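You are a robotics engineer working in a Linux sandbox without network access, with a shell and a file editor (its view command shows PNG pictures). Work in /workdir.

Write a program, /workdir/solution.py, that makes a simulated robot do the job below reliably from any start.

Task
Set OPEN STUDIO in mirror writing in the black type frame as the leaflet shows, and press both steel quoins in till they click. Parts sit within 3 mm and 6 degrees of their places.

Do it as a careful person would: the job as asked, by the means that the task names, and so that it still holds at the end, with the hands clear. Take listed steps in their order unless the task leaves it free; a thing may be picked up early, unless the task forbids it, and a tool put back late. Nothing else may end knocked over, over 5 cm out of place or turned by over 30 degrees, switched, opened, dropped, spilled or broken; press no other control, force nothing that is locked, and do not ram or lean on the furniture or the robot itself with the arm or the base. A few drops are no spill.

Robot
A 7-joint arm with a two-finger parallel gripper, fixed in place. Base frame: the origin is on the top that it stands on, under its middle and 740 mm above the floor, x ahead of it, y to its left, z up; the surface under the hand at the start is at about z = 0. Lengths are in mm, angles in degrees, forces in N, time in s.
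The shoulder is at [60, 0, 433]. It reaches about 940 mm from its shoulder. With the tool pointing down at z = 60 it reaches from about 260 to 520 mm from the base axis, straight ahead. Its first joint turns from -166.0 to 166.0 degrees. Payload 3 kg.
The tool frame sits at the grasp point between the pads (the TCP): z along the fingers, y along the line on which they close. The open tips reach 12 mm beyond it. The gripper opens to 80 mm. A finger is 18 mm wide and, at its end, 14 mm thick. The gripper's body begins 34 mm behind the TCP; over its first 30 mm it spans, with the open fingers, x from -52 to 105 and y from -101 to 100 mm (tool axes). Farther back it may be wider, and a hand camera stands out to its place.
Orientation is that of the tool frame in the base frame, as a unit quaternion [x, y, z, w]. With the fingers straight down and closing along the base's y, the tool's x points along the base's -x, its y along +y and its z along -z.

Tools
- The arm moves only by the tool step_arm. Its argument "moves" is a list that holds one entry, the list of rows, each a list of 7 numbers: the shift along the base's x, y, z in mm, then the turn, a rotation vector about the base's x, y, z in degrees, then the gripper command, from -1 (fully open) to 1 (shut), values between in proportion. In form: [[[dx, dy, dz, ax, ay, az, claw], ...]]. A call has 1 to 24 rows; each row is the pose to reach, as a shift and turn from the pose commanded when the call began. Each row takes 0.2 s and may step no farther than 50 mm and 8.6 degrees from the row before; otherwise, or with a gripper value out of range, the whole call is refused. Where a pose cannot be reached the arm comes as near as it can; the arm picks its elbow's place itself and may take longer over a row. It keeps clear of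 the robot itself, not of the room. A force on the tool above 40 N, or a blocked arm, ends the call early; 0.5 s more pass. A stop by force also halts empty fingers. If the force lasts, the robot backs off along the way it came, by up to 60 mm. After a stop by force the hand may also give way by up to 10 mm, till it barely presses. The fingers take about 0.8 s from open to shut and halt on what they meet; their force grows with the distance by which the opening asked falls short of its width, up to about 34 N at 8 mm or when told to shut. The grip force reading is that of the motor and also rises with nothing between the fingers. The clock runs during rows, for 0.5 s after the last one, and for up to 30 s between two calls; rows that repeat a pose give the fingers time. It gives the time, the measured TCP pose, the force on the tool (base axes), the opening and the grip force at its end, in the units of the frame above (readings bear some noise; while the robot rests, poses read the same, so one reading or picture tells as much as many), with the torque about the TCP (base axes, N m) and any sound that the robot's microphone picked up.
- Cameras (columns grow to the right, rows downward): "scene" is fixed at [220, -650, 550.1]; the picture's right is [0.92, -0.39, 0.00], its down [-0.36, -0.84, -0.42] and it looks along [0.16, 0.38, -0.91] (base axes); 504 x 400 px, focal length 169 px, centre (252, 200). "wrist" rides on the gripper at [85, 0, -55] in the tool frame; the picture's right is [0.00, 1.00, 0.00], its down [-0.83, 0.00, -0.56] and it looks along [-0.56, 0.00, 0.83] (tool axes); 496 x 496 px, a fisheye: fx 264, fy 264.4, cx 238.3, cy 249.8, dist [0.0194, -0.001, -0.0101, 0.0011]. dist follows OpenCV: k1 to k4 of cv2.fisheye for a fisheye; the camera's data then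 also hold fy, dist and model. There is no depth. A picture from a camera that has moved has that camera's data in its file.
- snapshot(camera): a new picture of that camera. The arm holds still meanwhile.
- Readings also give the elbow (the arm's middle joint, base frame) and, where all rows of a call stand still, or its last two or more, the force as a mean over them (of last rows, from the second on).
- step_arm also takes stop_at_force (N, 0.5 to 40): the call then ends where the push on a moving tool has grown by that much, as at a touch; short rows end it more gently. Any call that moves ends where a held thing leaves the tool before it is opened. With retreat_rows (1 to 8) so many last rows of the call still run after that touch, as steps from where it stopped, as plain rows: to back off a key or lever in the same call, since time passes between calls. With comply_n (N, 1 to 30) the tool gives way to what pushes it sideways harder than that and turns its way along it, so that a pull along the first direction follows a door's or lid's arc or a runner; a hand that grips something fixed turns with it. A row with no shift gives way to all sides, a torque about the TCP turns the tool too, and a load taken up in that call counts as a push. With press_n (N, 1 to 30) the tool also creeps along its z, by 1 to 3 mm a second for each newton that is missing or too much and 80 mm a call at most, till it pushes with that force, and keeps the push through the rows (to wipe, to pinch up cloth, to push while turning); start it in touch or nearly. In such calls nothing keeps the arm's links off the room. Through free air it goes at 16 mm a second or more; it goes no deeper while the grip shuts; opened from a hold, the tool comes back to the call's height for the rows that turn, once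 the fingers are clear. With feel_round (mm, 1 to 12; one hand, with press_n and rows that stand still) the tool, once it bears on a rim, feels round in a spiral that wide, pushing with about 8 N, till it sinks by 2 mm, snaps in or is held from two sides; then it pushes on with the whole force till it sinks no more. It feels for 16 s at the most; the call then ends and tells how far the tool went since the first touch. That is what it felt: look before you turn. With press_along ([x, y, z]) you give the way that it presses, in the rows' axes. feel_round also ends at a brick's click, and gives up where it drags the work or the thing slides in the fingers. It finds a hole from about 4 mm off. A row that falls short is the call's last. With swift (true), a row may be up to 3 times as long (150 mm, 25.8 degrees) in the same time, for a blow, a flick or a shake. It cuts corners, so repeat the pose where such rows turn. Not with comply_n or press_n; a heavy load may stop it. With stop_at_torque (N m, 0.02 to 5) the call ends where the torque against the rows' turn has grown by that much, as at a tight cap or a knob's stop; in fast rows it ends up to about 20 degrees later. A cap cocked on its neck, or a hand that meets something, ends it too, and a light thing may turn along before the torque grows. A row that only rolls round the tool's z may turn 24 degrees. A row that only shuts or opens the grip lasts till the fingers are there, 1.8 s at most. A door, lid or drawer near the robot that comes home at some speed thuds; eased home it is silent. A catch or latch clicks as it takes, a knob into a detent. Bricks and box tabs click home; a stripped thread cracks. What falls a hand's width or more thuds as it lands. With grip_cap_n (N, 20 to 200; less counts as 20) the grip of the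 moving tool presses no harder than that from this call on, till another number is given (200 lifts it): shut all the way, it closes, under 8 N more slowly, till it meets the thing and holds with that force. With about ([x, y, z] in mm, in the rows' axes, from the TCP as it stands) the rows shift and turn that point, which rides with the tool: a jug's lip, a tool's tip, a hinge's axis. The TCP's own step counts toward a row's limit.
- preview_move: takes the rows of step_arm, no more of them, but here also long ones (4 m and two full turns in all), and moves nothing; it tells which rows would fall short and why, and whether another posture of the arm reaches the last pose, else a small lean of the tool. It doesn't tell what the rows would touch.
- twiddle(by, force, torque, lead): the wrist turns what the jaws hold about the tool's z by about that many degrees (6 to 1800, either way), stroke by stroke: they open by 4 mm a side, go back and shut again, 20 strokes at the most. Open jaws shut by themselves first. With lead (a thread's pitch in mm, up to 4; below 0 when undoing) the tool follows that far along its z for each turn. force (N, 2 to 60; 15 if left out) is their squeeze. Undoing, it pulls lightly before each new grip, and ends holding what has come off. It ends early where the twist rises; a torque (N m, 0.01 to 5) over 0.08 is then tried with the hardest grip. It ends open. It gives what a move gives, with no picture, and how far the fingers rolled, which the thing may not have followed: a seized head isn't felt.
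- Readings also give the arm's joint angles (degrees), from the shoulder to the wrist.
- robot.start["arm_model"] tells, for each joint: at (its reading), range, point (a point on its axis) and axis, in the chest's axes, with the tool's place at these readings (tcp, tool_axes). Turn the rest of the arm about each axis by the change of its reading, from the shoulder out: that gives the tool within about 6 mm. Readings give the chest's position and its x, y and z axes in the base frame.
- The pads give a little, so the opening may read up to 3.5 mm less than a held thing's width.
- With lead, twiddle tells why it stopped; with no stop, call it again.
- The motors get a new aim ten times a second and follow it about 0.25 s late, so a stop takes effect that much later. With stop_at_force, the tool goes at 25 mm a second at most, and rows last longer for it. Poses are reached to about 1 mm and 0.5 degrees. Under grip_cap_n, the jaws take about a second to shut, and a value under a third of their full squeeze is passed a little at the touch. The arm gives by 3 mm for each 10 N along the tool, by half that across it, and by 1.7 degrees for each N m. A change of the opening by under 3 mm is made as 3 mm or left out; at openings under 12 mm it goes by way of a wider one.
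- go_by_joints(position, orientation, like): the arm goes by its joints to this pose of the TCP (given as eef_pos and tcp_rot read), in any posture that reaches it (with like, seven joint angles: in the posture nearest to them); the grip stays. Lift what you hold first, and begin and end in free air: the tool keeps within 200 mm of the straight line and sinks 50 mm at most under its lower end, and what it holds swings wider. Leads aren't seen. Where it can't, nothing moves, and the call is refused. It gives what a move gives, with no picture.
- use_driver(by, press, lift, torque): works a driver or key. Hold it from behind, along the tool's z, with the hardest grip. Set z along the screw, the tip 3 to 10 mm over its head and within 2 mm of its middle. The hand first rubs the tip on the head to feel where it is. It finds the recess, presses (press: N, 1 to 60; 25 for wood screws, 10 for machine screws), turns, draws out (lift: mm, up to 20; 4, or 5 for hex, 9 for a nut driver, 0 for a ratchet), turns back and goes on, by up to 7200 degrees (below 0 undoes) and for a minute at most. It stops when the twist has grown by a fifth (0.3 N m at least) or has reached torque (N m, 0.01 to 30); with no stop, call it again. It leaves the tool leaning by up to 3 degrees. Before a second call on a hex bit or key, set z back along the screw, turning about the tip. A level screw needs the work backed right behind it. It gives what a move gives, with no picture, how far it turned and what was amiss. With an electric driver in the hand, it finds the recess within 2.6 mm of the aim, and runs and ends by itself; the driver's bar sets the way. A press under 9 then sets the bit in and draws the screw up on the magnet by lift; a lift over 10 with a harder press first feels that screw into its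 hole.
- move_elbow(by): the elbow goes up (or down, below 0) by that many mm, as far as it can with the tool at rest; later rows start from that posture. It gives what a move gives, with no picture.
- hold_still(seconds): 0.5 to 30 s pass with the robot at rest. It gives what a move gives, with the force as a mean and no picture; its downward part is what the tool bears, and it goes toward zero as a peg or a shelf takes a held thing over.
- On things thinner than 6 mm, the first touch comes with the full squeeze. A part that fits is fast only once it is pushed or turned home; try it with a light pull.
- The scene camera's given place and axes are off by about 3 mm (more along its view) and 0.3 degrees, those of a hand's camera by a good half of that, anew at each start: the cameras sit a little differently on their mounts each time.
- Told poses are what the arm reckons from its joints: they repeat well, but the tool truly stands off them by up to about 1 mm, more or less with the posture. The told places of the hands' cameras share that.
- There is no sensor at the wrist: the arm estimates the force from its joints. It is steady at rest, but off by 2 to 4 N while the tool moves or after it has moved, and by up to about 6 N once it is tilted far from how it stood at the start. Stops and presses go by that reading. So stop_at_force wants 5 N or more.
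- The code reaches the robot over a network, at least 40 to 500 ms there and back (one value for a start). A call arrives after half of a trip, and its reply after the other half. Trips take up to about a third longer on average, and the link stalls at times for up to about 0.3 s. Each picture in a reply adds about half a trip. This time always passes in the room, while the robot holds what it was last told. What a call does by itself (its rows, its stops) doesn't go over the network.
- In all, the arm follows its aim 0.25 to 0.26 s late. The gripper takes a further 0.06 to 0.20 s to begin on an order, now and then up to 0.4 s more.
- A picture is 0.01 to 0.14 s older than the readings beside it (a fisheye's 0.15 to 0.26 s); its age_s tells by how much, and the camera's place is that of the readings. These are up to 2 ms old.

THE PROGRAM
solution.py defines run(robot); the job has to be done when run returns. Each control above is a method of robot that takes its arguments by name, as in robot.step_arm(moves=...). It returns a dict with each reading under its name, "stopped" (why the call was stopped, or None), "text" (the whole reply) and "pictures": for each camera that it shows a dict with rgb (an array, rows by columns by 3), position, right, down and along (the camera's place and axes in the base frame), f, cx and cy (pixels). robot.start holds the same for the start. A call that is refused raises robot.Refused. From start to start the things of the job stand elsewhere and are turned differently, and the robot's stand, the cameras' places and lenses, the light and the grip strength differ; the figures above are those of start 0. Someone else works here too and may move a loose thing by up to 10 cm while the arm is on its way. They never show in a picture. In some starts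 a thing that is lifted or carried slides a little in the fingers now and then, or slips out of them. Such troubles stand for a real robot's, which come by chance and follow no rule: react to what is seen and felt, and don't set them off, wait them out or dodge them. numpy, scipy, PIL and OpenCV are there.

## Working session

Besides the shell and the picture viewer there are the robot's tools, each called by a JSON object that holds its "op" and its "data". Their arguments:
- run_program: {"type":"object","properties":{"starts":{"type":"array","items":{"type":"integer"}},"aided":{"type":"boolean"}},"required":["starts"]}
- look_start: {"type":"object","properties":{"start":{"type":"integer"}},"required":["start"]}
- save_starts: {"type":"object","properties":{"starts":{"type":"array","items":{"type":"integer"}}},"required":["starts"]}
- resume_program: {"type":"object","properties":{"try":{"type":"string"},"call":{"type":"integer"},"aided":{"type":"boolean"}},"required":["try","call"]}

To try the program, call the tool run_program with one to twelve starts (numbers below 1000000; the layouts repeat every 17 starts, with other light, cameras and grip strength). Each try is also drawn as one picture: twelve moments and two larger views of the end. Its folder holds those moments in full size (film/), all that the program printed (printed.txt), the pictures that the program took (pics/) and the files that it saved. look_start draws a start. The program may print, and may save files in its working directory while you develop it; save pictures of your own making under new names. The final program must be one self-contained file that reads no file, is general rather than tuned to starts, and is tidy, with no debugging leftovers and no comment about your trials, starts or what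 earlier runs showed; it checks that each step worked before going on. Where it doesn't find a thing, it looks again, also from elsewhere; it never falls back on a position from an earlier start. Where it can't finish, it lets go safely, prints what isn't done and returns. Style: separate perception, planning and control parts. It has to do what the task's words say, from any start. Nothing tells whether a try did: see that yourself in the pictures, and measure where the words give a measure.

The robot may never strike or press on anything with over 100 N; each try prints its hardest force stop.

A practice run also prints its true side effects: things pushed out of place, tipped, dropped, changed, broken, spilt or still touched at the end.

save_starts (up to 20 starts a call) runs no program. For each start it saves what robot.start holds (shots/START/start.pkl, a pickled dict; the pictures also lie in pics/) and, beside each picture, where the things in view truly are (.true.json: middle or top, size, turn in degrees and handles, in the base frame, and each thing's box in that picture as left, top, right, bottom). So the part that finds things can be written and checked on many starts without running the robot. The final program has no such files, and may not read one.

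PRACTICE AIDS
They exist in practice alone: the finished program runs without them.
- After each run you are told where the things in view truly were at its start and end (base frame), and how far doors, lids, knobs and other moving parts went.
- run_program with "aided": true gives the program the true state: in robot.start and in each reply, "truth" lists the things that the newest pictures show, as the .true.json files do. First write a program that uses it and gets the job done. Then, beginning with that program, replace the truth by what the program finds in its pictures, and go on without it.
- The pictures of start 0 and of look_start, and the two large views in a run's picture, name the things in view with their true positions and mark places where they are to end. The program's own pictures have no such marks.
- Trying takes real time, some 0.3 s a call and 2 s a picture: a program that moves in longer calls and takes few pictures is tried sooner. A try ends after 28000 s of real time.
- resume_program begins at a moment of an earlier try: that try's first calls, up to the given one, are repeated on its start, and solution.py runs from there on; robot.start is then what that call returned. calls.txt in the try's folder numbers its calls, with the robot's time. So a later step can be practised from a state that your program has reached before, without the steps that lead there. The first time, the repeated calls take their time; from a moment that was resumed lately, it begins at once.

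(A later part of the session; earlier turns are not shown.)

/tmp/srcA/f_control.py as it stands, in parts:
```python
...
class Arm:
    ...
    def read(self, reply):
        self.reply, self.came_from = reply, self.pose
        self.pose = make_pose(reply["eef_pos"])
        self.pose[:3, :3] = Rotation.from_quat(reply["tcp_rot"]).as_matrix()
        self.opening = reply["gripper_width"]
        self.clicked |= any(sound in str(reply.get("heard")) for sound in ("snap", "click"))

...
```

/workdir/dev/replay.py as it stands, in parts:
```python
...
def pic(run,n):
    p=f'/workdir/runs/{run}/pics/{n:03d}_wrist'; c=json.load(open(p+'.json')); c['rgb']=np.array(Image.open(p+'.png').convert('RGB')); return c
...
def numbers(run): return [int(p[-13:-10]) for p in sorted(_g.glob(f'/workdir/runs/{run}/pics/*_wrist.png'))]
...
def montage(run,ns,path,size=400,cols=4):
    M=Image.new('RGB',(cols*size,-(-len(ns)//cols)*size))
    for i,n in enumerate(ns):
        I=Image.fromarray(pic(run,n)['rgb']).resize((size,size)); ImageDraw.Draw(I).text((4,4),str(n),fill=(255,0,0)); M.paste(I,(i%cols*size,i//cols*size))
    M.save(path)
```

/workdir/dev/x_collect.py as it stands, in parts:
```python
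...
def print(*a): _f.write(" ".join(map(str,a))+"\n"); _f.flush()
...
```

View /workdir/runs/065_start819/film.png

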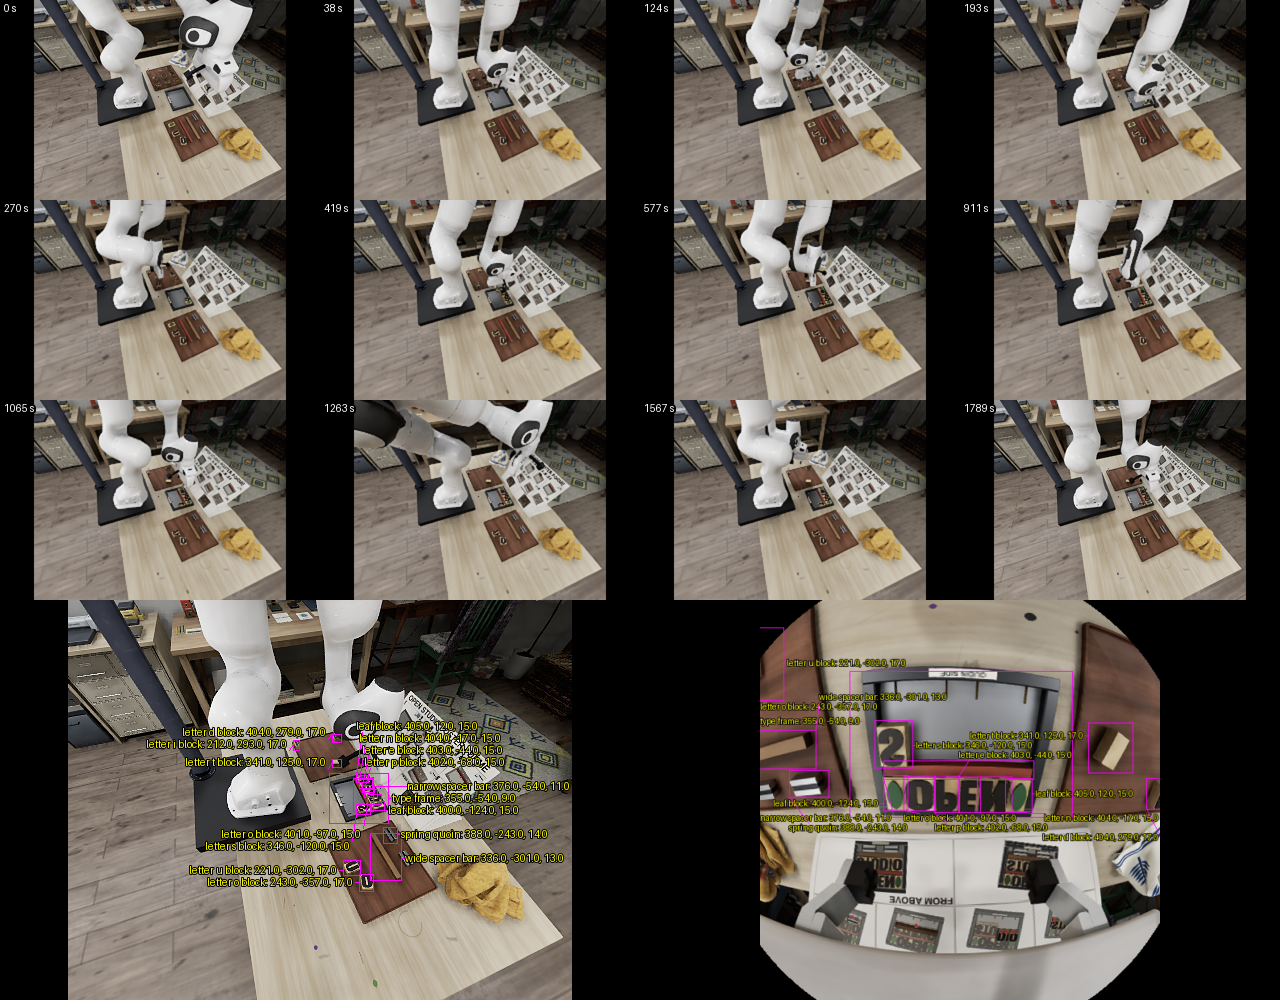

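```bash
cd /workdir; ls runs/065_start819/film; ls runs/065_start819/pics | tail -30; wc -l runs/065_start819/calls.txt; cat dev/replay.py
```

```text
00_0s.png
01_38s.png
02_124s.png
03_193s.png
04_270s.png
05_419s.png
06_577s.png
07_911s.png
08_1065s.png
09_1263s.png
10_1567s.png
11_1789s.png
927_wrist.json
927_wrist.png
931_wrist.json
931_wrist.png
935_wrist.json
935_wrist.png
940_wrist.json
940_wrist.png
946_wrist.json
946_wrist.png
952_wrist.json
952_wrist.png
957_wrist.json
957_wrist.png
962_wrist.json
962_wrist.png
966_wrist.json
966_wrist.png
971_wrist.json
971_wrist.png
976_wrist.json
976_wrist.png
981_wrist.json
981_wrist.png
987_wrist.json
987_wrist.png
992_wrist.json
992_wrist.png
997_wrist.json
997_wrist.png
979 runs/065_start819/calls.txt
# helpers: replay pictures of an unaided run
exec(open('/workdir/dev/p1.py').read().split("if __name__")[0])
from PIL import Image, ImageDraw
import glob as _g
CAM=np.eye(4); CAM[:3,:3]=np.column_stack([(0,1,0),unit(np.array([-.83,0,-.56])),unit(np.array([-.56,0,.83]))]); CAM[:3,3]=CAMERA_OFFSET
def pic(run,n):
    p=f'/workdir/runs/{run}/pics/{n:03d}_wrist'; c=json.load(open(p+'.json')); c['rgb']=np.array(Image.open(p+'.png').convert('RGB')); return c
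def view(run,n,mount=np.zeros(6),gain=np.ones(3),w=80):
    c=pic(run,n); cam=np.eye(4); cam[:3,:3]=np.column_stack([c[k] for k in('right','down','along')]); cam[:3,3]=c['position']
    return View(c,mount,(PALM+finger_boxes(w)).grown(1.5).at(cam@inverse(CAM)),gain)
def numbers(run): return [int(p[-13:-10]) for p in sorted(_g.glob(f'/workdir/runs/{run}/pics/*_wrist.png'))]
def setup(run,L):
    N=numbers(run); B=layout(L); v=view(run,N[1]); B.trays=[fit_tray(v,t,STAND).pose for t in B.trays]
    C=[view(run,n) for n in N[2:6]]; mount,frame,sup=calibrate_mount(C,B.frame); gain=balance_white(C,frame)
    return Bench(B.trays,find_leaflet(v,B.trays).pose,frame),mount,gain,N,B.parts
def montage(run,ns,path,size=400,cols=4):
    M=Image.new('RGB',(cols*size,-(-len(ns)//cols)*size))
    for i,n in enumerate(ns):
        I=Image.fromarray(pic(run,n)['rgb']).resize((size,size)); ImageDraw.Draw(I).text((4,4),str(n),fill=(255,0,0)); M.paste(I,(i%cols*size,i//cols*size))
    M.save(path)
```

```bash
cd /workdir; wc -l src/*.py; cat src/a_geometry.py src/g_job.py
```

```text
   248 src/a_geometry.py
   662 src/b_perception.py
   214 src/c_bench.py
   179 src/d_planning.py
   437 src/e_planning.py
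    94 src/f_control.py
   534 src/g_job.py
  2368 total
"""Set OPEN STUDIO in mirror writing in the type frame and lock it with two quoins.

Lengths are in mm, angles in degrees, poses are 4 x 4 matrices. A part's own axes stand on
the middle of its underside: x to the right of the upright letter, y to its head, z up.
The frame's axes lie the same way, with the quoin side at -y.
"""
from collections import Counter
from contextlib import suppress
from copy import copy
from dataclasses import dataclass, replace
from functools import cache
from itertools import islice, product

import cv2
import numpy as np
from scipy.spatial.transform import Rotation


# ======================================================================================
# Geometry
# ======================================================================================

def make_pose(position=(0, 0, 0), yaw=0.0):
    """An upright pose."""
    c, s = np.cos(np.radians(yaw)), np.sin(np.radians(yaw))
    pose = np.eye(4)
    pose[:2, :2] = [[c, -s], [s, c]]
    pose[:3, 3] = position
    return pose


def turned(rotvec, position=(0, 0, 0)):
    """The pose with this rotation vector and position."""
    pose = np.eye(4)
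    pose[:3, :3] = Rotation.from_rotvec(rotvec, degrees=True).as_matrix()
    pose[:3, 3] = position
    return pose


def inverse(pose):
    return np.linalg.inv(pose)


def apply(pose, points):
    return np.asarray(points, float) @ pose[:3, :3].T + pose[:3, 3]


def raised(pose, by):
    return make_pose((0, 0, by)) @ pose


def yaw_of(pose):
    return np.degrees(np.arctan2(pose[1, 0], pose[0, 0]))


def wrap(angle, period=360.0):
    return (angle + period / 2) % period - period / 2


def rotvec_of(matrix):
    return Rotation.from_matrix(matrix[..., :3, :3]).as_rotvec(degrees=True)


def distance(a, b):
    """The level distance between two poses."""
    return float(np.hypot(*(a[:2, 3] - b[:2, 3])))


def unit(vectors):
    return vectors / np.maximum(np.linalg.norm(vectors, axis=-1, keepdims=True), 1e-12)


def ramp(values, low, high):
    return np.clip((values - low) / (high - low), 0, 1)


class Boxes:
    """A set of oriented boxes."""

    def __init__(self, centre=(), axes=(), half=()):
        self.centre = np.reshape(centre, (-1, 3)).astype(float)
        self.axes = np.reshape(axes, (-1, 3, 3)).astype(float)
        self.half = np.reshape(half, (-1, 3)).astype(float)

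    @classmethod
    def spanning(cls, *spans):
        """Boxes from (x0, x1, y0, y1, z0, z1) spans."""
        spans = np.reshape(spans, (-1, 3, 2))
        return cls(spans.mean(2), [np.eye(3)] * len(spans), np.ptp(spans, axis=2) / 2)

    def __add__(self, other):
        return Boxes(np.vstack([self.centre, other.centre]),
                     np.vstack([self.axes, other.axes]), np.vstack([self.half, other.half]))

    def at(self, poses):
        """These boxes moved to one pose, or a copy of them at each of several poses."""
        poses = np.reshape(poses, (-1, 1, 4, 4))
        centre = (poses[..., :3, :3] @ self.centre[..., None])[..., 0] + poses[..., :3, 3]
        return Boxes(centre, poses[..., :3, :3] @ self.axes, np.tile(self.half, (len(poses), 1)))

    def grown(self, margin):
        return Boxes(self.centre, self.axes, np.maximum(self.half + margin, 0.01))

    def overlaps(self, other):
        """For each box, whether it overlaps any of the other boxes (separating axes)."""
        spans = [np.einsum("nij,nj->ni", abs(b.axes), b.half) for b in (self, other)]
        offset = other.centre[None] - self.centre[:, None]
        i, j = np.nonzero((abs(offset) < spans[0][:, None] + spans[1][None]).all(2))
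        a, b = self.axes[i].transpose(0, 2, 1), other.axes[j].transpose(0, 2, 1)
        tests = np.concatenate([a, b, np.cross(a[:, :, None], b[:, None]).reshape(-1, 9, 3)], 1)
        extent = (abs(tests @ self.axes[i]) @ self.half[i, :, None]
                  + abs(tests @ other.axes[j]) @ other.half[j, :, None])
        apart = (abs(tests @ offset[i, j, :, None]) > extent + 1e-6).any((1, 2))
        hit = np.zeros(len(self.centre), bool)
        hit[i[~apart]] = True
        return hit

    def hide(self, eye, points):
        """For each point, whether a box lies between the eye and it."""
        hidden = np.zeros(len(points), bool)
        for centre, axes, half in zip(self.centre, self.axes, self.half):
            start, way = (eye - centre) @ axes, (points - eye) @ axes
            way[abs(way) < 1e-9] = 1e-9
            ends = (-half - start) / way, (half - start) / way
            enter, leave = np.minimum(*ends).max(1), np.maximum(*ends).min(1)
            hidden |= (enter < leave) & (enter < 1) & (leave > 0)
        return hidden


# ======================================================================================
# The things of the job
# ======================================================================================

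BLOCK_DEPTH, BODY_HEIGHT, TYPE_HEIGHT = 42.0, 20.0, 23.0

# Width of each type block and the outline of its raised face (clockwise; holes the other way).
TYPE = {
    "leaf": (22.5, ["0,18 2.5,16.7 5.2,13.4 7.5,8.6 8.6,3.6 8.7,0 8.6,-3.6 7.5,-8.6 5.2,-13.4 "
                    "2.5,-16.7 0,-18 -2.5,-16.7 -5.2,-13.4 -7.5,-8.6 -8.6,-3.6 -8.7,0 -8.6,3.6 "
                    "-7.5,8.6 -5.2,13.4 -2.5,16.7"]),
    "O": (32.0, ["0,19 4.6,18.6 8.8,17.5 12.2,15.2 14.2,11.7 14.5,7 14.5,-7 14.2,-11.7 "
                 "12.2,-15.2 8.8,-17.5 4.6,-18.6 0,-19 -4.6,-18.6 -8.8,-17.5 -12.2,-15.2 "
                 "-14.2,-11.7 -14.5,-7 -14.5,7 -14.2,11.7 -12.2,15.2 -8.8,17.5 -4.6,18.6",
                 "-2.2,11.3 -2.75,9 -2.75,-9 -2.2,-11.3 0,-12.1 2.2,-11.3 2.75,-9 2.75,9 "
                 "2.2,11.3 0,12.1"]),
    "P": (26.1, ["11.6,19 11.6,-19 2.2,-19 2.2,-4 -3,-4 -6.9,-3.1 -9.7,-0.8 -11.2,2.9 -11.6,8.1 "
                 "-11,12.8 -9.2,16.3 -6.3,18.2 -2.5,19",
                 "2.2,11.9 -0.2,11.9 -1.6,10.6 -1.7,7.7 -1.4,4.5 -0.1,3.2 2.2,3.1"]),
    "E": (21.0, ["-8.4,19 9,19 9,-19 -9,-19 -9,-11.5 0.1,-11.5 0.1,-2.9 -8.1,-2.9 -8.1,4.2 "
                 "0.1,4.2 0.1,11.5 -8.4,11.5"]),
    "N": (34.1, ["-15.5,19 -3.4,19 -3,2.5 2.5,19 15.5,19 15.5,-19 3.2,-19 3.1,-1.9 -3.2,-19 "
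                 "-15.5,-19"]),
    "S": (27.5, ["-11.9,8 -11.4,12.2 -9.8,15.6 -6.7,17.8 -2.7,18.8 2,19 6.8,18 10.1,15.8 "
                 "11.9,12.4 12.3,8.3 10.7,4.4 7.5,1.3 2.6,-2.1 -0.9,-5.1 -2.3,-7.8 -2.2,-10.5 "
                 "0,-12.1 2.2,-11.2 2.5,-7.9 2.4,-4.8 12.3,-4.8 12.3,-10.3 11,-14.5 8.3,-17.2 "
                 "4.2,-18.6 -1,-19 -5.7,-18.4 -9.4,-16.4 -11.5,-12.6 -12.3,-7.3 -11.6,-3.9 "
                 "-9.1,-0.3 -4.3,3.5 -0.2,6.4 2.3,9 2.5,11.2 0.3,12.2 -1.6,11 -2,8"]),
    "T": (24.0, ["-10.5,19 10.5,19 10.5,11.6 4.8,11.6 4.8,-19 -4.8,-19 -4.8,11.6 -10.5,11.6"]),
    "U": (29.0, ["-12.9,19 -2.6,19 -2.6,-9.3 -2.1,-11.3 0,-12.1 2.1,-11.3 2.6,-9.3 2.6,19 "
                 "12.9,19 12.9,-8.6 12.3,-12.7 10,-16.3 5.9,-18.4 0,-19 -5.9,-18.4 -10,-16.3 "
                 "-12.3,-12.7 -12.9,-8.6"]),
    "D": (30.5, ["13.7,19 13.7,-19 -3,-19 -7.7,-18.2 -11.4,-16.1 -13.5,-12.2 -13.7,-6.7 "
                 "-13.7,6.7 -13.5,12.2 -11.4,16.1 -7.7,18.2 -3,19",
                 "2.5,12.2 -0.8,12.1 -2.2,11.3 -2.5,9.1 -2.5,-9.1 -2.2,-11.3 -0.8,-12.1 "
                 "2.5,-12.2"]),
    "I": (14.0, ["-3.9,19 3.9,19 3.9,-19 -3.9,-19"]),
}
NARROW, WIDE, QUOIN = "narrow spacer", "wide spacer", "quoin"
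SPACERS = (NARROW, WIDE)
SIZE = {kind: np.array([width, BLOCK_DEPTH, TYPE_HEIGHT]) for kind, (width, _) in TYPE.items()}
SIZE.update({NARROW: np.array([157.8, 11.6, 16]), WIDE: np.array([157.8, 15.7, 16]),
             QUOIN: np.array([45.6, 23.7, 18])})
REVERSIBLE = {"leaf", "O", "I", NARROW, WIDE, QUOIN}   # the same after half a turn
NEARLY_REVERSIBLE = {"N": 0.1, "S": 0.05}               # and how little a picture tells then

# The leaflet's two lines, each from right to left, and the spacer that follows each.
LINES = [(["leaf", "O", "P", "E", "N", "leaf"], NARROW), (["S", "T", "U", "D", "I", "O"], WIDE)]
STOCK = Counter([kind for letters, spacer in LINES for kind in (*letters, spacer)] + [QUOIN] * 2)

FRAME_OUTER, FRAME_INNER = np.array([93.0, 81.7]), np.array([80.0, 68.75])   # half sizes
RAIL_WIDTH, RAIL_TOP, BED = 13.0, 17.0, 3.0
LABEL = (-30.3, 30.3, -80.1, -71.7)
QUOIN_X, QUOIN_CORE = 38.8, 3.1
RIBS = Boxes.spanning(*[(x - 0.8, x + 0.8, -68.75, -50.5, 0, 9.5)
                        for x in (-63.2, -14.4, 14.4, 63.2)])
TRAY_HALF, TRAY_FLOOR, TRAY_RIM = np.array([125.0, 123.0]), 5.3, 12.0

# The leaflet stands on its lower edge, which is its x axis, and leans back along y.
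LEAFLET_SLOPE, LEAFLET_HALF, LEAFLET_LENGTH = 60.0, 211.0, 308.0
LEAFLET_PRINTS = [[(-135.5, 93.2), (-57.5, 79.2), (-71.9, 16.6), (-151.1, 30.8)],
                  [(59.4, 85.5), (137.7, 85.5), (137.7, 17.0), (59.6, 17.0)]]

SHOULDER = np.array([60.0, 0.0, 433.0])
FINGER_TIP, FINGER_HALF, FINGER_THICKNESS, FULL_OPENING = 12.0, 9.0, 14.0, 80.0
CAMERA_OFFSET = np.array([85.0, 0.0, -55.0])
PALM = Boxes.spanning((-20, 20, -102, 102, -135, -34), (-44, 44, -44, 44, -250, -85),
                      (-52, 0, -20, 20, -105, -39))
CAMERA_BODY = Boxes.spanning((66, 108, -17, 17, -100, -46), (20, 70, -10, 10, -120, -72))
STAND = Boxes.spanning((-195, 148, -131, 214, 70, 100), (-90, 135, -95, 95, 100, 500),
                       (-200, -120, 130, 210, 100, 1200), (-125, 125, -125, 125, 0, 70))


def finger_boxes(opening):
    """Both fingers in the tool's axes."""
    spans = []
    for side in (-1, 1):
        for half, inner, outer, back, front in ((FINGER_HALF, 0, FINGER_THICKNESS, -6, FINGER_TIP),
                                                (10, 5, 20, -14, -6), (10.5, 8, 27, -34, -14)):
            spans.append((-half, half, side * (opening / 2 + inner), side * (opening / 2 + outer),
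                          back, front))
    return Boxes.spanning(*spans)


def under_fingertips(opening):
    """The space just beyond both fingertips, in the tool's axes."""
    return Boxes.spanning(*[(-FINGER_HALF, FINGER_HALF, side * opening / 2,
                             side * (opening / 2 + FINGER_THICKNESS), FINGER_TIP, FINGER_TIP + 10)
                            for side in (-1, 1)])


def solid(kind):
    """The box around a part, in its own axes."""
    x, y, z = SIZE[kind]
    return Boxes.spanning((-x / 2, x / 2, -y / 2, y / 2, 0, z))


def slab(half, top):
    """The floor of a flat case."""
    return Boxes.spanning((-half[0], half[0], -half[1], half[1], 0, top))


def walls(outer, inner, top):
    """The four walls of a flat case."""
    (a, b), (c, d) = outer, inner
    return Boxes.spanning((-a, -c, -b, b, 0, top), (c, a, -b, b, 0, top),
                          (-a, a, -b, -d, 0, top), (-a, a, d, b, 0, top))


FRAME_WALLS = slab(FRAME_OUTER, BED) + walls(FRAME_OUTER, FRAME_INNER, RAIL_TOP)
FRAME_BODY = FRAME_WALLS + RIBS
TRAY_RIMS = walls(TRAY_HALF, TRAY_HALF - 4, TRAY_RIM)
TRAY_BODY = slab(TRAY_HALF, TRAY_FLOOR) + TRAY_RIMS
LEAFLET_FACE = turned((LEAFLET_SLOPE, 0, 0))
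TABLE = Boxes.spanning((-2000, 2000, -2000, 2000, -100, 0))
LEAFLET_SHEET = Boxes.spanning((-LEAFLET_HALF, LEAFLET_HALF, 0, LEAFLET_LENGTH, -20, 0))
# The leaflet, and the strips beside it where odds and ends may lie.
BACKGROUND = LEAFLET_SHEET.at(LEAFLET_FACE) + Boxes.spanning(
    (-700, -LEAFLET_HALF - 60, 40, 300, 0, 80), (LEAFLET_HALF + 60, 700, 40, 300, 0, 80))


# ======================================================================================
# Control: the job
# ======================================================================================

GUARD = 8.0   # a push that ends a careful move, in N
# Ever firmer presses for a quoin. The last ones go on to the arm's own limit of 40 N.
PRESSES = [dict(step=1.5, stop_at_force=22), dict(step=1.5, stop_at_force=33), dict(step=1.5),
           dict(step=3.5)]
OVERVIEW, SEARCH_HEIGHT = 340.0, 160.0
OVERRUN = 45.0   # how far the arm goes on after a part has left the fingers
STEPS_PER_PLACE, SEARCH_LOOKS = 30, 90


class Job:
    def __init__(self, robot):
        self.robot, self.arm = robot, Arm(robot)
        self.places = lay_out()
        self.bench = None
        self.held = self.hold = self.grip = None   # the part in the hand, and how it is held

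    # ---- getting about ----

    def travel(self, goal, *then, obstacles=None):
        """Go to a pose from which the arm can go on to the poses `then`. Gives False if there
        is no way. A contorted arm is first set right in free air, unless it carries a part."""
        arm, plain = self.arm, in_reach(np.array([goal, *then]), PLANNED).all()
        if arm.contorted() and plain and self.bench and not self.held:
            for low, high in havens(arm.aim, goal, self.bench.obstacles())[:12]:
                if self.go(low):
                    arm.change_posture(high)
                    break
        return self.go(goal, then, obstacles)

    def go(self, goal, then=(), obstacles=None):
        """Take the first free route that the arm can follow. Gives False if there is none."""
        arm = self.arm
        obstacles = obstacles or self.bench.obstacles(without=self.held)
        load = load_boxes(self.held.kind, self.hold) if self.held else Boxes()
        for route in routes(arm.aim, goal, arm.opening, load, obstacles):
            if arm.can_follow([*route, *then]):
                arrived = arm.move(*route, step=25 if self.held else 40)
                self.check_hold()
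                if not arrived:
                    self.rise(20)
                    raise Trouble("the arm did not get through")
                arm.raise_elbow()
                return True
        return False

    def unhook(self):
        """Lead the arm round the mast if that keeps it from swinging to the front."""
        arm = self.arm
        front = polar_pose(70, 440, 400, twist_of(arm.pose))
        if bearing_of(arm.pose) > 90 and not arm.can_follow([front]):
            route = next(filter(arm.can_follow, ways_round_mast(arm.pose)), None)
            if route and not arm.move(*route):
                raise Trouble("the arm did not get round the mast")
            arm.raise_elbow()

    def visit(self, goals, obstacles=None):
        """Go to the first of some poses that can be reached and take a picture there."""
        known = obstacles or self.bench.obstacles(without=self.held)
        free = (goal for goal in goals if clear(goal, FULL_OPENING, known, ROOMY))
        if any(self.travel(goal, obstacles=known) for goal in islice(free, 6)):
            return self.arm.look()
        return None

    def rise(self, height):
        self.arm.move(raised(self.arm.aim, height), step=15)
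        self.check_hold()

    # ---- looking ----

    def survey(self):
        """Find the trays, the leaflet and the frame, calibrate the hand camera, find the parts."""
        self.rise(max(0.0, OVERVIEW - self.arm.pose[2, 3]))
< truncated lines 335-463 >
...rt.kind} part slipped out")

    def approach(self, part, options):
        """Hover over a part, ready for the first grip that `options` gives and the arm can reach,
        and see that the part is still there. Gives that grip, or None if there is none."""
        arm, bench, tried = self.arm, self.bench, None
        for _ in range(4):
            for grip in islice(untried_first(part, options()), 8):
                arm.set_opening(grip.opening)
                if self.travel(grip.above(part.pose, HOVER), grip.at(part.pose)):
                    break
            else:
                return None
            before = part.pose
            if part not in bench.review(arm.look(), part):
                self.look_again(part)
                raise Trouble(f"the {part.kind} part was not where it had been")
            free = can_take(part.kind, part.pose, grip, bench.obstacles(without=part), SNUG)
            if distance(before, part.pose) < 6 and (grip is tried or free and not arm.contorted()):
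                return grip
            tried = grip
        raise Trouble(f"the {part.kind} part could not be approached")

    def take(self, part, options):
        """Pick a part up. Gives False if none of the grips from `options` can be made."""
        grip = self.approach(part, options)
        if grip:
            self.grasp(part, grip)
        return bool(grip)

    def grasp(self, part, grip):
        """Come down on a part, shut the fingers on it and lift it."""
        arm = self.arm
        arm.move(grip.above(part.pose, NEAR), step=10)
        if not arm.move(grip.at(part.pose), step=4, stop_at_force=GUARD):
            if part.failed and not self.bench.in_frame(part.pose[:3, 3]):
                self.bench.snags += under_fingertips(arm.opening).at(arm.pose)
            arm.move(grip.above(part.pose, HOVER), step=10)
            part.failed += (grip.hold,)
            self.search_at(part.pose[:3, 3], STOCK)
            raise Trouble(f"the fingers met something beside the {part.kind} part")
        arm.set_opening(0)
        if on_its_side(part.kind, arm.opening):
            grip = replace(grip, width=SIZE[NARROW][2])
        widest = grip.opening - 4 if grip.skew else grip.width + 1.5
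        if not grip.width - 4 < arm.opening < widest:
            arm.set_opening(grip.opening)
            arm.move(grip.above(part.pose, HOVER), step=10)
            self.bench.forget(part)
            raise Trouble(f"the grip on the {part.kind} part failed")
        error, part.seated = (inverse(grip.at(part.pose)) @ arm.pose)[:3, 3], False
        self.held, self.grip, self.hold = part, grip, grip.hold @ make_pose(error * (1, 0, 1))
        arm.move(grip.above(part.pose, 1), grip.above(part.pose, CARRY), step=8)
        self.check_hold()

    def rescue(self, kind, aside):
        """Look for a part that may have fallen. If it lies askew, stand it upright on a tray."""
        arm, bench = self.arm, self.bench
        views = self.look_round(bench.last_seen[kind][:3, 3], (85, 110, 140, 180), aside)
        part = bench.locate_fallen(views, kind) if views else None
        if not part:
            return
        bench.parts.append(part)
        if bench.rests(part.pose):
            part.pose = bench.settled(part.pose)
            return
        try:
            for grip in islice(rescuing_grips(bench, part), 8):
                arm.set_opening(grip.opening)
                if self.travel(grip.above(part.pose, HOVER), grip.at(part.pose)):
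                    self.grasp(part, grip)
                    self.hold = toppling_hold(kind, grip)
                    self.put_aside()
                    break
        finally:
            if part in bench.parts and part is not self.held and not bench.rests(part.pose):
                bench.forget(part)

    def turn_over(self):
        """Lay the narrow spacer, held on its side, on a ledge and nudge it off onto its foot."""
        arm, part = self.arm, self.held
        for laid, nudged, landed in islice(nudges(self.bench, part, self.hold), 8):
            if self.travel(raised(laid, CARRY), laid, nudged):
                break
        else:
            self.put_aside()
            raise Trouble("there is no room to turn the narrow spacer over")
        if self.lower(raised(laid, -7)) or arm.pose[2, 3] > laid[2, 3] + 3:
            self.rise(CARRY)
            self.put_aside()
            self.search_at(laid[:3, 3], [])
            self.inspect_frame()
            raise Trouble("the ledge was not where it had been")
        part.pose, self.held = landed, None
        arm.set_opening(NUDGE_OPENING)
        arm.move(laid, nudged, step=1.5, stop_at_force=GUARD)
        self.rise(HOVER)
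        self.verify(part)

    def let_go(self):
        """Open the fingers, rise, and see where the part has come to lie."""
        arm, part = self.arm, self.held
        part.pose, self.held = self.bench.settled(arm.pose @ inverse(self.hold)), None
        arm.set_opening(self.grip.width + RELEASE)
        self.rise(HOVER)
        self.verify(part)

    def put_aside(self, place=None):
        """Put the held part down on a tray, so that it can be taken afresh for a place."""
        arm = self.arm
        poses = resting_poses(self.bench, self.held, self.hold, self.grip.width, place, arm.pose)
        for pose in islice(poses, 6):
            if self.travel(raised(pose @ self.hold, CARRY), pose @ self.hold):
                self.lower(raised(pose @ self.hold, -0.3))
                self.let_go()
                return
        raise Trouble(f"there is no room to put the {self.held.kind} part down")

    def move_to_tray(self, part, place=None):
        """Take a part in any way and put it aside. Gives False if it cannot be gripped."""
        taken = self.take(part, lambda: fetching_grips(self.bench, part))
        if taken:
            self.put_aside(place)
        return taken

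    def lower(self, pose):
        came = self.arm.move(pose, step=3, stop_at_force=GUARD)
        self.check_hold()
        return came

    def hover_over(self, place):
        """Carry the held part over its place and see how it sits in the fingers. Gives the way
        on which to set it down, or None if the hand has no room."""
        arm, bench, part = self.arm, self.bench, self.held

        def landing(hold, spares):
            return find_landing(bench, bench.obstacles(without=part), place, hold,
                                usable_setbacks(bench, part, place), spares)

        holds = sorted(holds_at_place(part.kind, self.hold),
                       key=lambda hold: effort(arm.pose, bench.frame @ place.home @ hold))
        for spare, hold in product((PLANNED, TIGHT), holds):
            way = landing(hold, [spare])
            if way and self.travel(raised(way[0], CARRY - NEAR), way[-1]):
                self.hold, part.pose = hold, arm.pose @ inverse(hold)
                fit = fit_held(self.inspect_frame(), part.kind, part.pose, self.grip.closing)
                self.hold = inverse(fit.pose) @ arm.pose
                return landing(self.hold, (PLANNED, SNUG, TIGHT))
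        return None

    def land(self, place):
        """Set the held part down in the frame. Gives False if the hand has no room for that."""
        arm, poses = self.arm, self.hover_over(place)
        if not poses:
            return False
        arm.move(poses[0], step=10)
        for before, pose in zip(poses, poses[1:]):
            if pose[2, 3] > before[2, 3] - 0.5:
                arm.move(pose, step=0.7, stop_at_force=6)
            elif not (self.lower(pose) or arm.clicked) and arm.pose[2, 3] > poses[-1][2, 3] + 3:
                self.rise(poses[0][2, 3] - arm.pose[2, 3])
                place.bumps += 1
                if place.bumps % 2 == 0:
                    return False
                raise Trouble(f"the {self.held.kind} part met something in the frame")
        self.let_go()
        return True

    def push_home(self, part, place, axis=1):
        """Push a part to its place with the shut fingers. Gives False if they have no room."""
        arm = self.arm
        arm.set_opening(0)
        ways = pushes(self.bench, part, place, *misplacement(self.bench, part, place), axis)
        ways.sort(key=lambda way: effort(arm.pose, way[0]) + 25 * lean_of(way[0]))
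        for start, end in ways:
            if self.travel(raised(start, NEAR), start, end):
                break
        else:
            return False
        place.pushed += 1
        if arm.move(start, step=4, stop_at_force=GUARD):
            back, begun = unit((start - end)[:3, 3]), arm.pose
            if distance(start, end) < 8 or arm.move(make_pose(3 * back) @ end, step=3,
                                                    stop_at_force=GUARD):
                arm.move(end, step=0.7, stop_at_force=6)
            part.pose = make_pose(-back * max(0.0, distance(begun, arm.pose) - 2)) @ part.pose
            arm.move(make_pose(2 * back) @ arm.aim)
        self.rise(HOVER)
        self.verify(part)
        return True

    def press_in(self, part, place):
        """Press a quoin down with the shut fingers, harder each time, until it clicks. A
        further try is made with the hand turned another way."""
        arm = self.arm
        arm.set_opening(0)
        for top in islice(presses(self.bench, part, arm.pose), place.pushed, None):
            if self.travel(raised(top, NEAR), raised(top, -10)):
                break
        else:
            raise Trouble("there is no room to press the quoin")
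        place.pushed += 1
        way = unit(top[:3, 2] - (0, 0, 1))   # the arm gives most along the tool; this pushes plumb
        arm.move(raised(top, 4), step=4, stop_at_force=GUARD)
        for press in PRESSES:
            if not arm.clicked:
                arm.move(make_pose(24 * way) @ top, **press)
                arm.move(raised(top, 4), step=4)
        self.rise(HOVER)
        self.verify(part)
        if not arm.clicked:
            place.steps += STEPS_PER_PLACE // 3
            raise Trouble("the quoin did not click")

    def make_room(self):
        """Pinch a rail and slide the frame to where the hand has room. Gives False if there is
        no such place."""
        arm, bench = self.arm, self.bench
        for start, end in islice(slides(bench, self.places), 8):
            arm.set_opening(RAIL_OPENING)
            if self.travel(raised(start, HOVER), start, end):
                break
        else:
            return False
        before = bench.frame
        self.inspect_frame()
        start, end = (bench.frame @ inverse(before) @ pose for pose in (start, end))
        arm.move(raised(start, NEAR), step=10)
        if arm.move(start, step=4, stop_at_force=GUARD):
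            arm.set_opening(0)
            if abs(arm.opening - RAIL_WIDTH) < 4:
                pinched = arm.pose
                arm.move(end, step=3, stop_at_force=2 * GUARD)
                bench.move_frame(make_pose((*(arm.pose - pinched)[:2, 3], 0)) @ bench.frame)
            arm.set_opening(RAIL_OPENING)
        self.rise(HOVER)
        self.inspect_frame()
        return True

    # ---- the sequence ----

    def fetch(self, part, place):
        """Take a part for its place; failing that, bring it nearer to where that can be done."""
        bench = self.bench
        if not (self.take(part, lambda: direct_grips(bench, part, place, self.arm.pose))
                or self.move_to_tray(part, place)
                or any(self.push_home(part, place, axis)
                       for axis in shoving_axes(bench, part, place))):
            self.look_again(part)
            if part in bench.parts:   # it may lie askew, which a closer look will show
                bench.forget(part)
            raise Trouble(f"the {part.kind} part cannot be reached")

    def advance(self, place):
        """Take the next step toward filling a place."""
        bench = self.bench
        if self.held:
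            if self.held.kind != place.kind:
                self.put_aside()
            elif on_its_side(place.kind, self.grip.width):
                self.turn_over()
            elif self.grip.closing != setting_axis(place.kind) or not self.land(place):
                self.held.failed += (self.grip.hold,)
                self.put_aside(place)
                self.search_at(bench.frame[:3, 3], bench.wanted())
            return
        if cramped(bench, self.places, bench.frame) and self.make_room():
            return
        part = part_for(bench, place, self.places)
        if part is None or place.kind in bench.missing():
            self.find(place.kind)
        elif place.kind == QUOIN and is_home(bench, part, place):
            self.press_in(part, place)
        elif not (lined_up(bench, part, place) and self.push_home(part, place)):
            place.pushed = 0
            if not any(map(self.move_to_tray, in_the_way(bench, part, place, self.places))):
                self.fetch(part, place)

    def open_places(self):
        return [place for place in self.places if not is_done(self.bench, place)]

    def set_forme(self):
        """Fill the places in their order, and look the whole frame over at the end."""
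        for _ in range(3):
            while self.open_places():
                place = self.open_places()[0]
                place.steps, self.arm.clicked = place.steps + 1, False
                try:
                    self.advance(place)
                except Missing:
                    raise
                except Trouble as trouble:
                    print(f"Trying again, as {trouble}.")
                place.locked |= self.arm.clicked
                seat(self.bench, place)
                if is_done(self.bench, place):
                    self.bench.snags = Boxes()
                elif place.steps > STEPS_PER_PLACE:
                    raise Trouble(f"the {place.kind} part could not be set")
            self.arm.set_opening(FULL_OPENING)
            self.search_at(self.bench.frame[:3, 3], [])
            if not self.open_places():
                return

    def withdraw(self):
        """Put down what the hand still holds and lift it clear."""
        if self.held:
            try:
                self.put_aside()
            except Trouble:
                if self.held:
                    self.lower(raised(self.arm.aim, -self.arm.aim[2, 3]))
                    self.arm.set_opening(self.grip.width + RELEASE)
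                    self.held = None
        self.rise(max(0.0, SEARCH_HEIGHT - self.arm.pose[2, 3]))


def run(robot):
    job = Job(robot)
    try:
        job.survey()
        job.set_forme()
    except (Trouble, robot.Refused) as trouble:
        print(f"Stopped: {trouble}.")
    job.withdraw()
    undone = job.open_places() if job.bench else job.places
    print("Not done: " + ", ".join(place.kind for place in undone) if undone else
          "OPEN STUDIO is set and both quoins have clicked.")
```

```bash
cd /workdir; sed -n 60,222p src/g_job.py
```

```text
            arm.raise_elbow()

    def visit(self, goals, obstacles=None):
        """Go to the first of some poses that can be reached and take a picture there."""
        known = obstacles or self.bench.obstacles(without=self.held)
        free = (goal for goal in goals if clear(goal, FULL_OPENING, known, ROOMY))
        if any(self.travel(goal, obstacles=known) for goal in islice(free, 6)):
            return self.arm.look()
        return None

    def rise(self, height):
        self.arm.move(raised(self.arm.aim, height), step=15)
        self.check_hold()

    # ---- looking ----

    def survey(self):
        """Find the trays, the leaflet and the frame, calibrate the hand camera, find the parts."""
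        self.rise(max(0.0, OVERVIEW - self.arm.pose[2, 3]))
        self.unhook()
        self.bench = next(filter(None, map(self.map_bench, filter(None, self.spot_trays()))), None)
        if not self.bench:
            raise Trouble("the trays, the frame or the leaflet were not found")
        self.calibrate()
        for tray, y in product(self.bench.trays, (40, -110)):
            self.search_at(apply(tray, (0, y, 0)), STOCK)
        for _ in range(12):
            if self.bench.wanted():
                self.search_at(self.bench.next_spot(), self.bench.wanted())

    def spot_trays(self):
        """Tries at finding the trays: with the scene camera, then looking round with the hand."""
        yield find_trays([View(self.robot.start["pictures"]["scene"])])
        views = []
        for pose in lookouts(self.arm.pose):
            if self.travel(pose, obstacles=STAND.grown(4)):
                views.append(self.arm.look())
                yield find_trays(views)

    def map_bench(self, trays):
        """The trays, the leaflet and the frame as seen from high above them, or None."""
        middle = between(trays)
        rough = STAND.grown(4) + TABLE + BACKGROUND.at(middle @ make_pose((0, 125, 0)))
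        goals = [tool_pose(apply(middle, (0, y, OVERVIEW)), yaw_of(middle) + 90 + turn)
                 for turn, y in product((0, 30, -30, 60, -60), (0, 40))]
        for first in range(0, len(goals), 2):
            view = self.visit(goals[first:], rough)
            if view:
                fitted = [fit_tray(view, tray, STAND) for tray in trays]
                trays = [fit.pose if fit.support > 0.4 else tray
                         for fit, tray in zip(fitted, trays)]
                leaflet, frame = find_leaflet(view, trays), find_frame(view, middle[:3, 3])
                if min(leaflet.support, frame.support) > 0.5:
                    return Bench(trays, leaflet.pose, frame.pose)
        return None

    def look_round(self, point, heights, aside=0.0):
        """Views of a point from up to four sides, with the tool `aside` from it."""
        now = twist_of(self.arm.pose)
        heading = bearing_of(tool_pose(point)) - TWIST_MIDDLE
        twists = sorted((-135, -45, 45, 135),
                        key=lambda twist: (abs(twist - now) > 45, twist * np.sign(now)))
        views = [self.visit([tool_pose((*point[:2], z), heading - twist) @ make_pose((aside, 0, 0))
                             for z in heights]) for twist in twists]
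        return [view for view in views if view]

    def calibrate(self):
        """Look at the frame from four sides to find how the hand camera sits on its mount."""
        arm, bench = self.arm, self.bench
        for heights in ((90, 120, 160), (130, 170)):
            views = self.look_round(bench.frame[:3, 3], heights)
            if len(views) > 1:
                mount, frame, support = calibrate_mount(views, bench.frame)
                if support > 0.5:
                    arm.mount, arm.gain, bench.frame = mount, balance_white(views, frame), frame
                    return
            self.find_frame_again()
        raise Trouble("the hand camera could not be calibrated")

    def find_frame_again(self):
        bench = self.bench
        for height in (240, 300):
            view = self.visit(viewpoints(bench.frame[:3, 3], height, self.arm.pose))
            if view:
                fit = find_frame(view, bench.frame[:3, 3], bench.furniture())
                if fit.support > 0.5:
                    bench.move_frame(fit.pose)
                    return
        raise Trouble("the frame was lost from sight")

    def inspect_frame(self):
        """A picture from where the hand is, to which the frame's pose is refitted."""
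        view = self.arm.look(2.5 if self.held else 0)
        if not self.bench.track_frame(view):
            self.find_frame_again()
            raise Trouble("the frame was not where it had been")
        return view

    def search_at(self, point, kinds, focus=None):
        """Look down on a point for parts of some kinds. Gives the known parts seen there."""
        view = self.visit(viewpoints(point, SEARCH_HEIGHT, self.arm.pose))
        if not view:
            return []
        self.bench.track_trays(view)
        confirmed = self.bench.review(view, focus)
        self.bench.discover(view, kinds)
        return confirmed

    def look_again(self, part):
        """Look at a part from elsewhere, and forget it if it does not show there."""
        bench = self.bench
        if part in bench.parts:
            confirmed = self.search_at(part.pose[:3, 3], bench.wanted(), part)
            if part in bench.parts and part not in confirmed:
                bench.forget(part)

    def find(self, kind):
        """Look for a missing part where it was last seen, then around there, then everywhere."""
        bench, asides = self.bench, [15, 35, -10, 55, 0]
        for attempt in range(SEARCH_LOOKS):
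            self.arm.set_opening(FULL_OPENING)
            if attempt % 8 == 0 and attempt // 8 < len(asides):
                for fallen in set(bench.missing()) & set(bench.last_seen):
                    self.rescue(fallen, asides[attempt // 8])
            else:
                self.search_at(bench.next_spot(), bench.wanted())
            if kind not in bench.missing():
                return
        raise Missing(f"no {kind} part was found")

    def verify(self, part):
        """See where a part lies now that it has been handled."""
        bench = self.bench
        view = self.inspect_frame() if bench.in_frame(part.pose[:3, 3]) else self.arm.look()
        if part not in bench.review(view, part):
            self.look_again(part)

    # ---- handling parts ----

    def check_hold(self):
        arm, part = self.arm, self.held
        if part and ("left" in (arm.reply["stopped"] or "") or arm.opening < self.grip.width - 5):
            way = (arm.pose - arm.came_from)[:3, 3]
            overrun = unit(way) * min(OVERRUN, np.hypot(*way[:2]))
            part.pose, self.held = make_pose(-overrun) @ arm.pose @ inverse(self.hold), None
            self.bench.forget(part)
            self.rise(HOVER)
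            raise Trouble(f"the {part.kind} part slipped out")

    def approach(self, part, options):
        """Hover over a part, ready for the first grip that `options` gives and the arm can reach,
        and see that the part is still there. Gives that grip, or None if there is none."""
        arm, bench, tried = self.arm, self.bench, None
        for _ in range(4):
            for grip in islice(untried_first(part, options()), 8):
                arm.set_opening(grip.opening)
                if self.travel(grip.above(part.pose, HOVER), grip.at(part.pose)):
                    break
            else:
                return None
            before = part.pose
            if part not in bench.review(arm.look(), part):
                self.look_again(part)
```

```bash
cd /workdir; cut -c1-190 runs/065_start819/calls.txt | sed -n '395,480p'
```

```text
395 661.5 s snapshot
396 661.7 s preview_move
397 666.4 s step_arm
398 668.2 s step_arm
399 669.4 s move_elbow
400 669.5 s snapshot
401 687.3 s step_arm
402 687.5 s preview_move
403 690.5 s step_arm
404 690.6 s snapshot
405 692.9 s step_arm
406 693.1 s preview_move
407 695.1 s step_arm
408 695.2 s snapshot
409 697.7 s step_arm
410 697.9 s preview_move
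411 698.9 s step_arm
412 699.0 s snapshot
413 701.3 s step_arm
414 701.5 s preview_move
415 703.3 s step_arm
416 703.4 s snapshot
417 707.6 s step_arm
418 707.8 s preview_move
419 710.6 s step_arm
420 710.7 s snapshot
421 713.3 s step_arm
422 713.4 s preview_move
423 715.7 s step_arm
424 715.8 s snapshot
425 718.2 s step_arm
426 718.4 s preview_move
427 720.6 s step_arm
428 720.7 s snapshot
429 722.8 s step_arm
430 723.0 s preview_move
431 726.6 s step_arm
432 726.7 s snapshot
433 726.9 s preview_move
434 731.5 s step_arm
435 733.4 s step_arm
436 734.5 s move_elbow
437 734.6 s snapshot
438 734.8 s preview_move
439 738.2 s step_arm
440 738.3 s snapshot
441 738.5 s preview_move
442 743.2 s step_arm
443 745.0 s step_arm
444 746.5 s move_elbow
445 746.6 s snapshot
446 763.9 s step_arm
447 764.0 s preview_move
448 766.5 s step_arm
449 766.6 s snapshot
450 769.0 s step_arm
451 769.1 s preview_move
452 772.6 s step_arm
453 773.5 s move_elbow
454 773.6 s snapshot
455 776.0 s step_arm
456 776.2 s preview_move
457 778.8 s step_arm
458 779.7 s move_elbow
459 779.9 s snapshot
460 784.8 s step_arm
461 785.1 s preview_move
462 785.4 s preview_move
463 790.7 s step_arm
464 793.7 s step_arm
465 793.8 s snapshot
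466 796.3 s step_arm
467 796.6 s preview_move
468 801.2 s step_arm
469 805.8 s step_arm
470 808.3 s step_arm
471 810.1 s move_elbow
472 810.2 s snapshot
473 814.3 s step_arm
474 814.4 s preview_move
475 815.4 s step_arm
476 816.4 s move_elbow
477 816.5 s snapshot
478 818.5 s step_arm
479 818.7 s preview_move
480 820.5 s step_arm
```

```bash
cd /workdir; cut -c1-190 runs/065_start819/calls.txt | sed -n '290,396p' | awk '{printf "%s:%s:%s  ", $1,$2,substr($4,1,4)} END{print ""}'; cat > /tmp/m819.py <<'E'
exec(open('/workdir/dev/replay.py').read())
run='065_start819'; N=numbers(run)
ns=[n for n in N if 300<=n<=400]; print(ns)
montage(run,ns[-16:],'/tmp/m819.png',size=400)
for n in ns: print(n,np.round(pic(run,n)['position']))
E
OMP_NUM_THREADS=1 python3 /tmp/m819.py
```

```text
290:486.1:prev  291:487.4:step  292:489.0:move  293:492.5:step  294:493.8:step  295:495.4:step  296:495.5:snap  297:497.6:step  298:497.7:prev  299:502.4:step  300:503.6:move  301:503.8:snap  302:505.2:step  303:507.6:step  304:509.5:step  305:511.8:step  306:511.9:prev  307:515.0:step  308:515.1:snap  309:516.3:step  310:519.2:step  311:521.4:step  312:522.4:step  313:524.2:step  314:525.8:step  315:526.0:snap  316:528.2:step  317:528.4:prev  318:529.4:step  319:531.8:step  320:533.9:step  321:535.7:step  322:536.7:step  323:538.4:step  324:538.5:snap  325:540.8:step  326:541.0:prev  327:544.0:step  328:544.1:snap  329:545.5:step  330:548.0:step  331:549.9:step  332:552.1:step  333:552.3:prev  334:555.0:step  335:556.6:step  336:558.9:step  337:559.0:prev  338:560.5:step  339:560.6:snap  340:560.8:prev  341:565.4:step  342:567.2:step  343:568.7:move  344:568.8:snap  345:569.0:prev  346:572.4:step  347:572.5:snap  348:572.7:prev  349:577.4:step  350:579.0:step  351:580.7:move  352:580.9:snap  353:603.0:step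  354:603.2:prev  355:607.8:step  356:609.8:step  357:610.8:move  358:610.9:snap  359:613.4:step  360:613.5:prev  361:614.5:step  362:615.5:move  363:615.6:snap  364:618.3:step  365:618.5:prev  366:619.5:step  367:620.5:move  368:620.6:snap  369:626.2:step  370:626.5:prev  371:627.7:step  372:628.6:move  373:628.8:snap  374:631.6:step  375:631.8:prev  376:633.8:step  377:635.2:move  378:635.3:snap  379:641.0:step  380:641.2:prev  381:643.0:step  382:643.9:move  383:644.1:snap  384:646.6:step  385:646.8:prev  386:648.6:step  387:648.8:snap  388:651.6:step  389:651.8:prev  390:656.4:step  391:657.7:step  392:657.8:snap  393:658.0:prev  394:661.4:step  395:661.5:snap  396:661.7:prev  
[301, 306, 316, 321, 333, 338, 345, 353, 362, 366, 378, 383, 386, 392, 399]
301 [ 340. -139.  112.]
306 [ 341. -137.  119.]
316 [ 351. -139.  123.]
321 [344. 123. 100.]
333 [363. 137. 100.]
338 [267.  49. 126.]
345 [ 324. -202.  116.]
353 [ 325. -204.  124.]
362 [ 307. -204.  131.]
366 [319. 191. 122.]
378 [350. -28. 140.]
383 [301. 165. 140.]
386 [228.  43. 141.]
392 [422.  93. 141.]
399 [295.  55. 215.]
```

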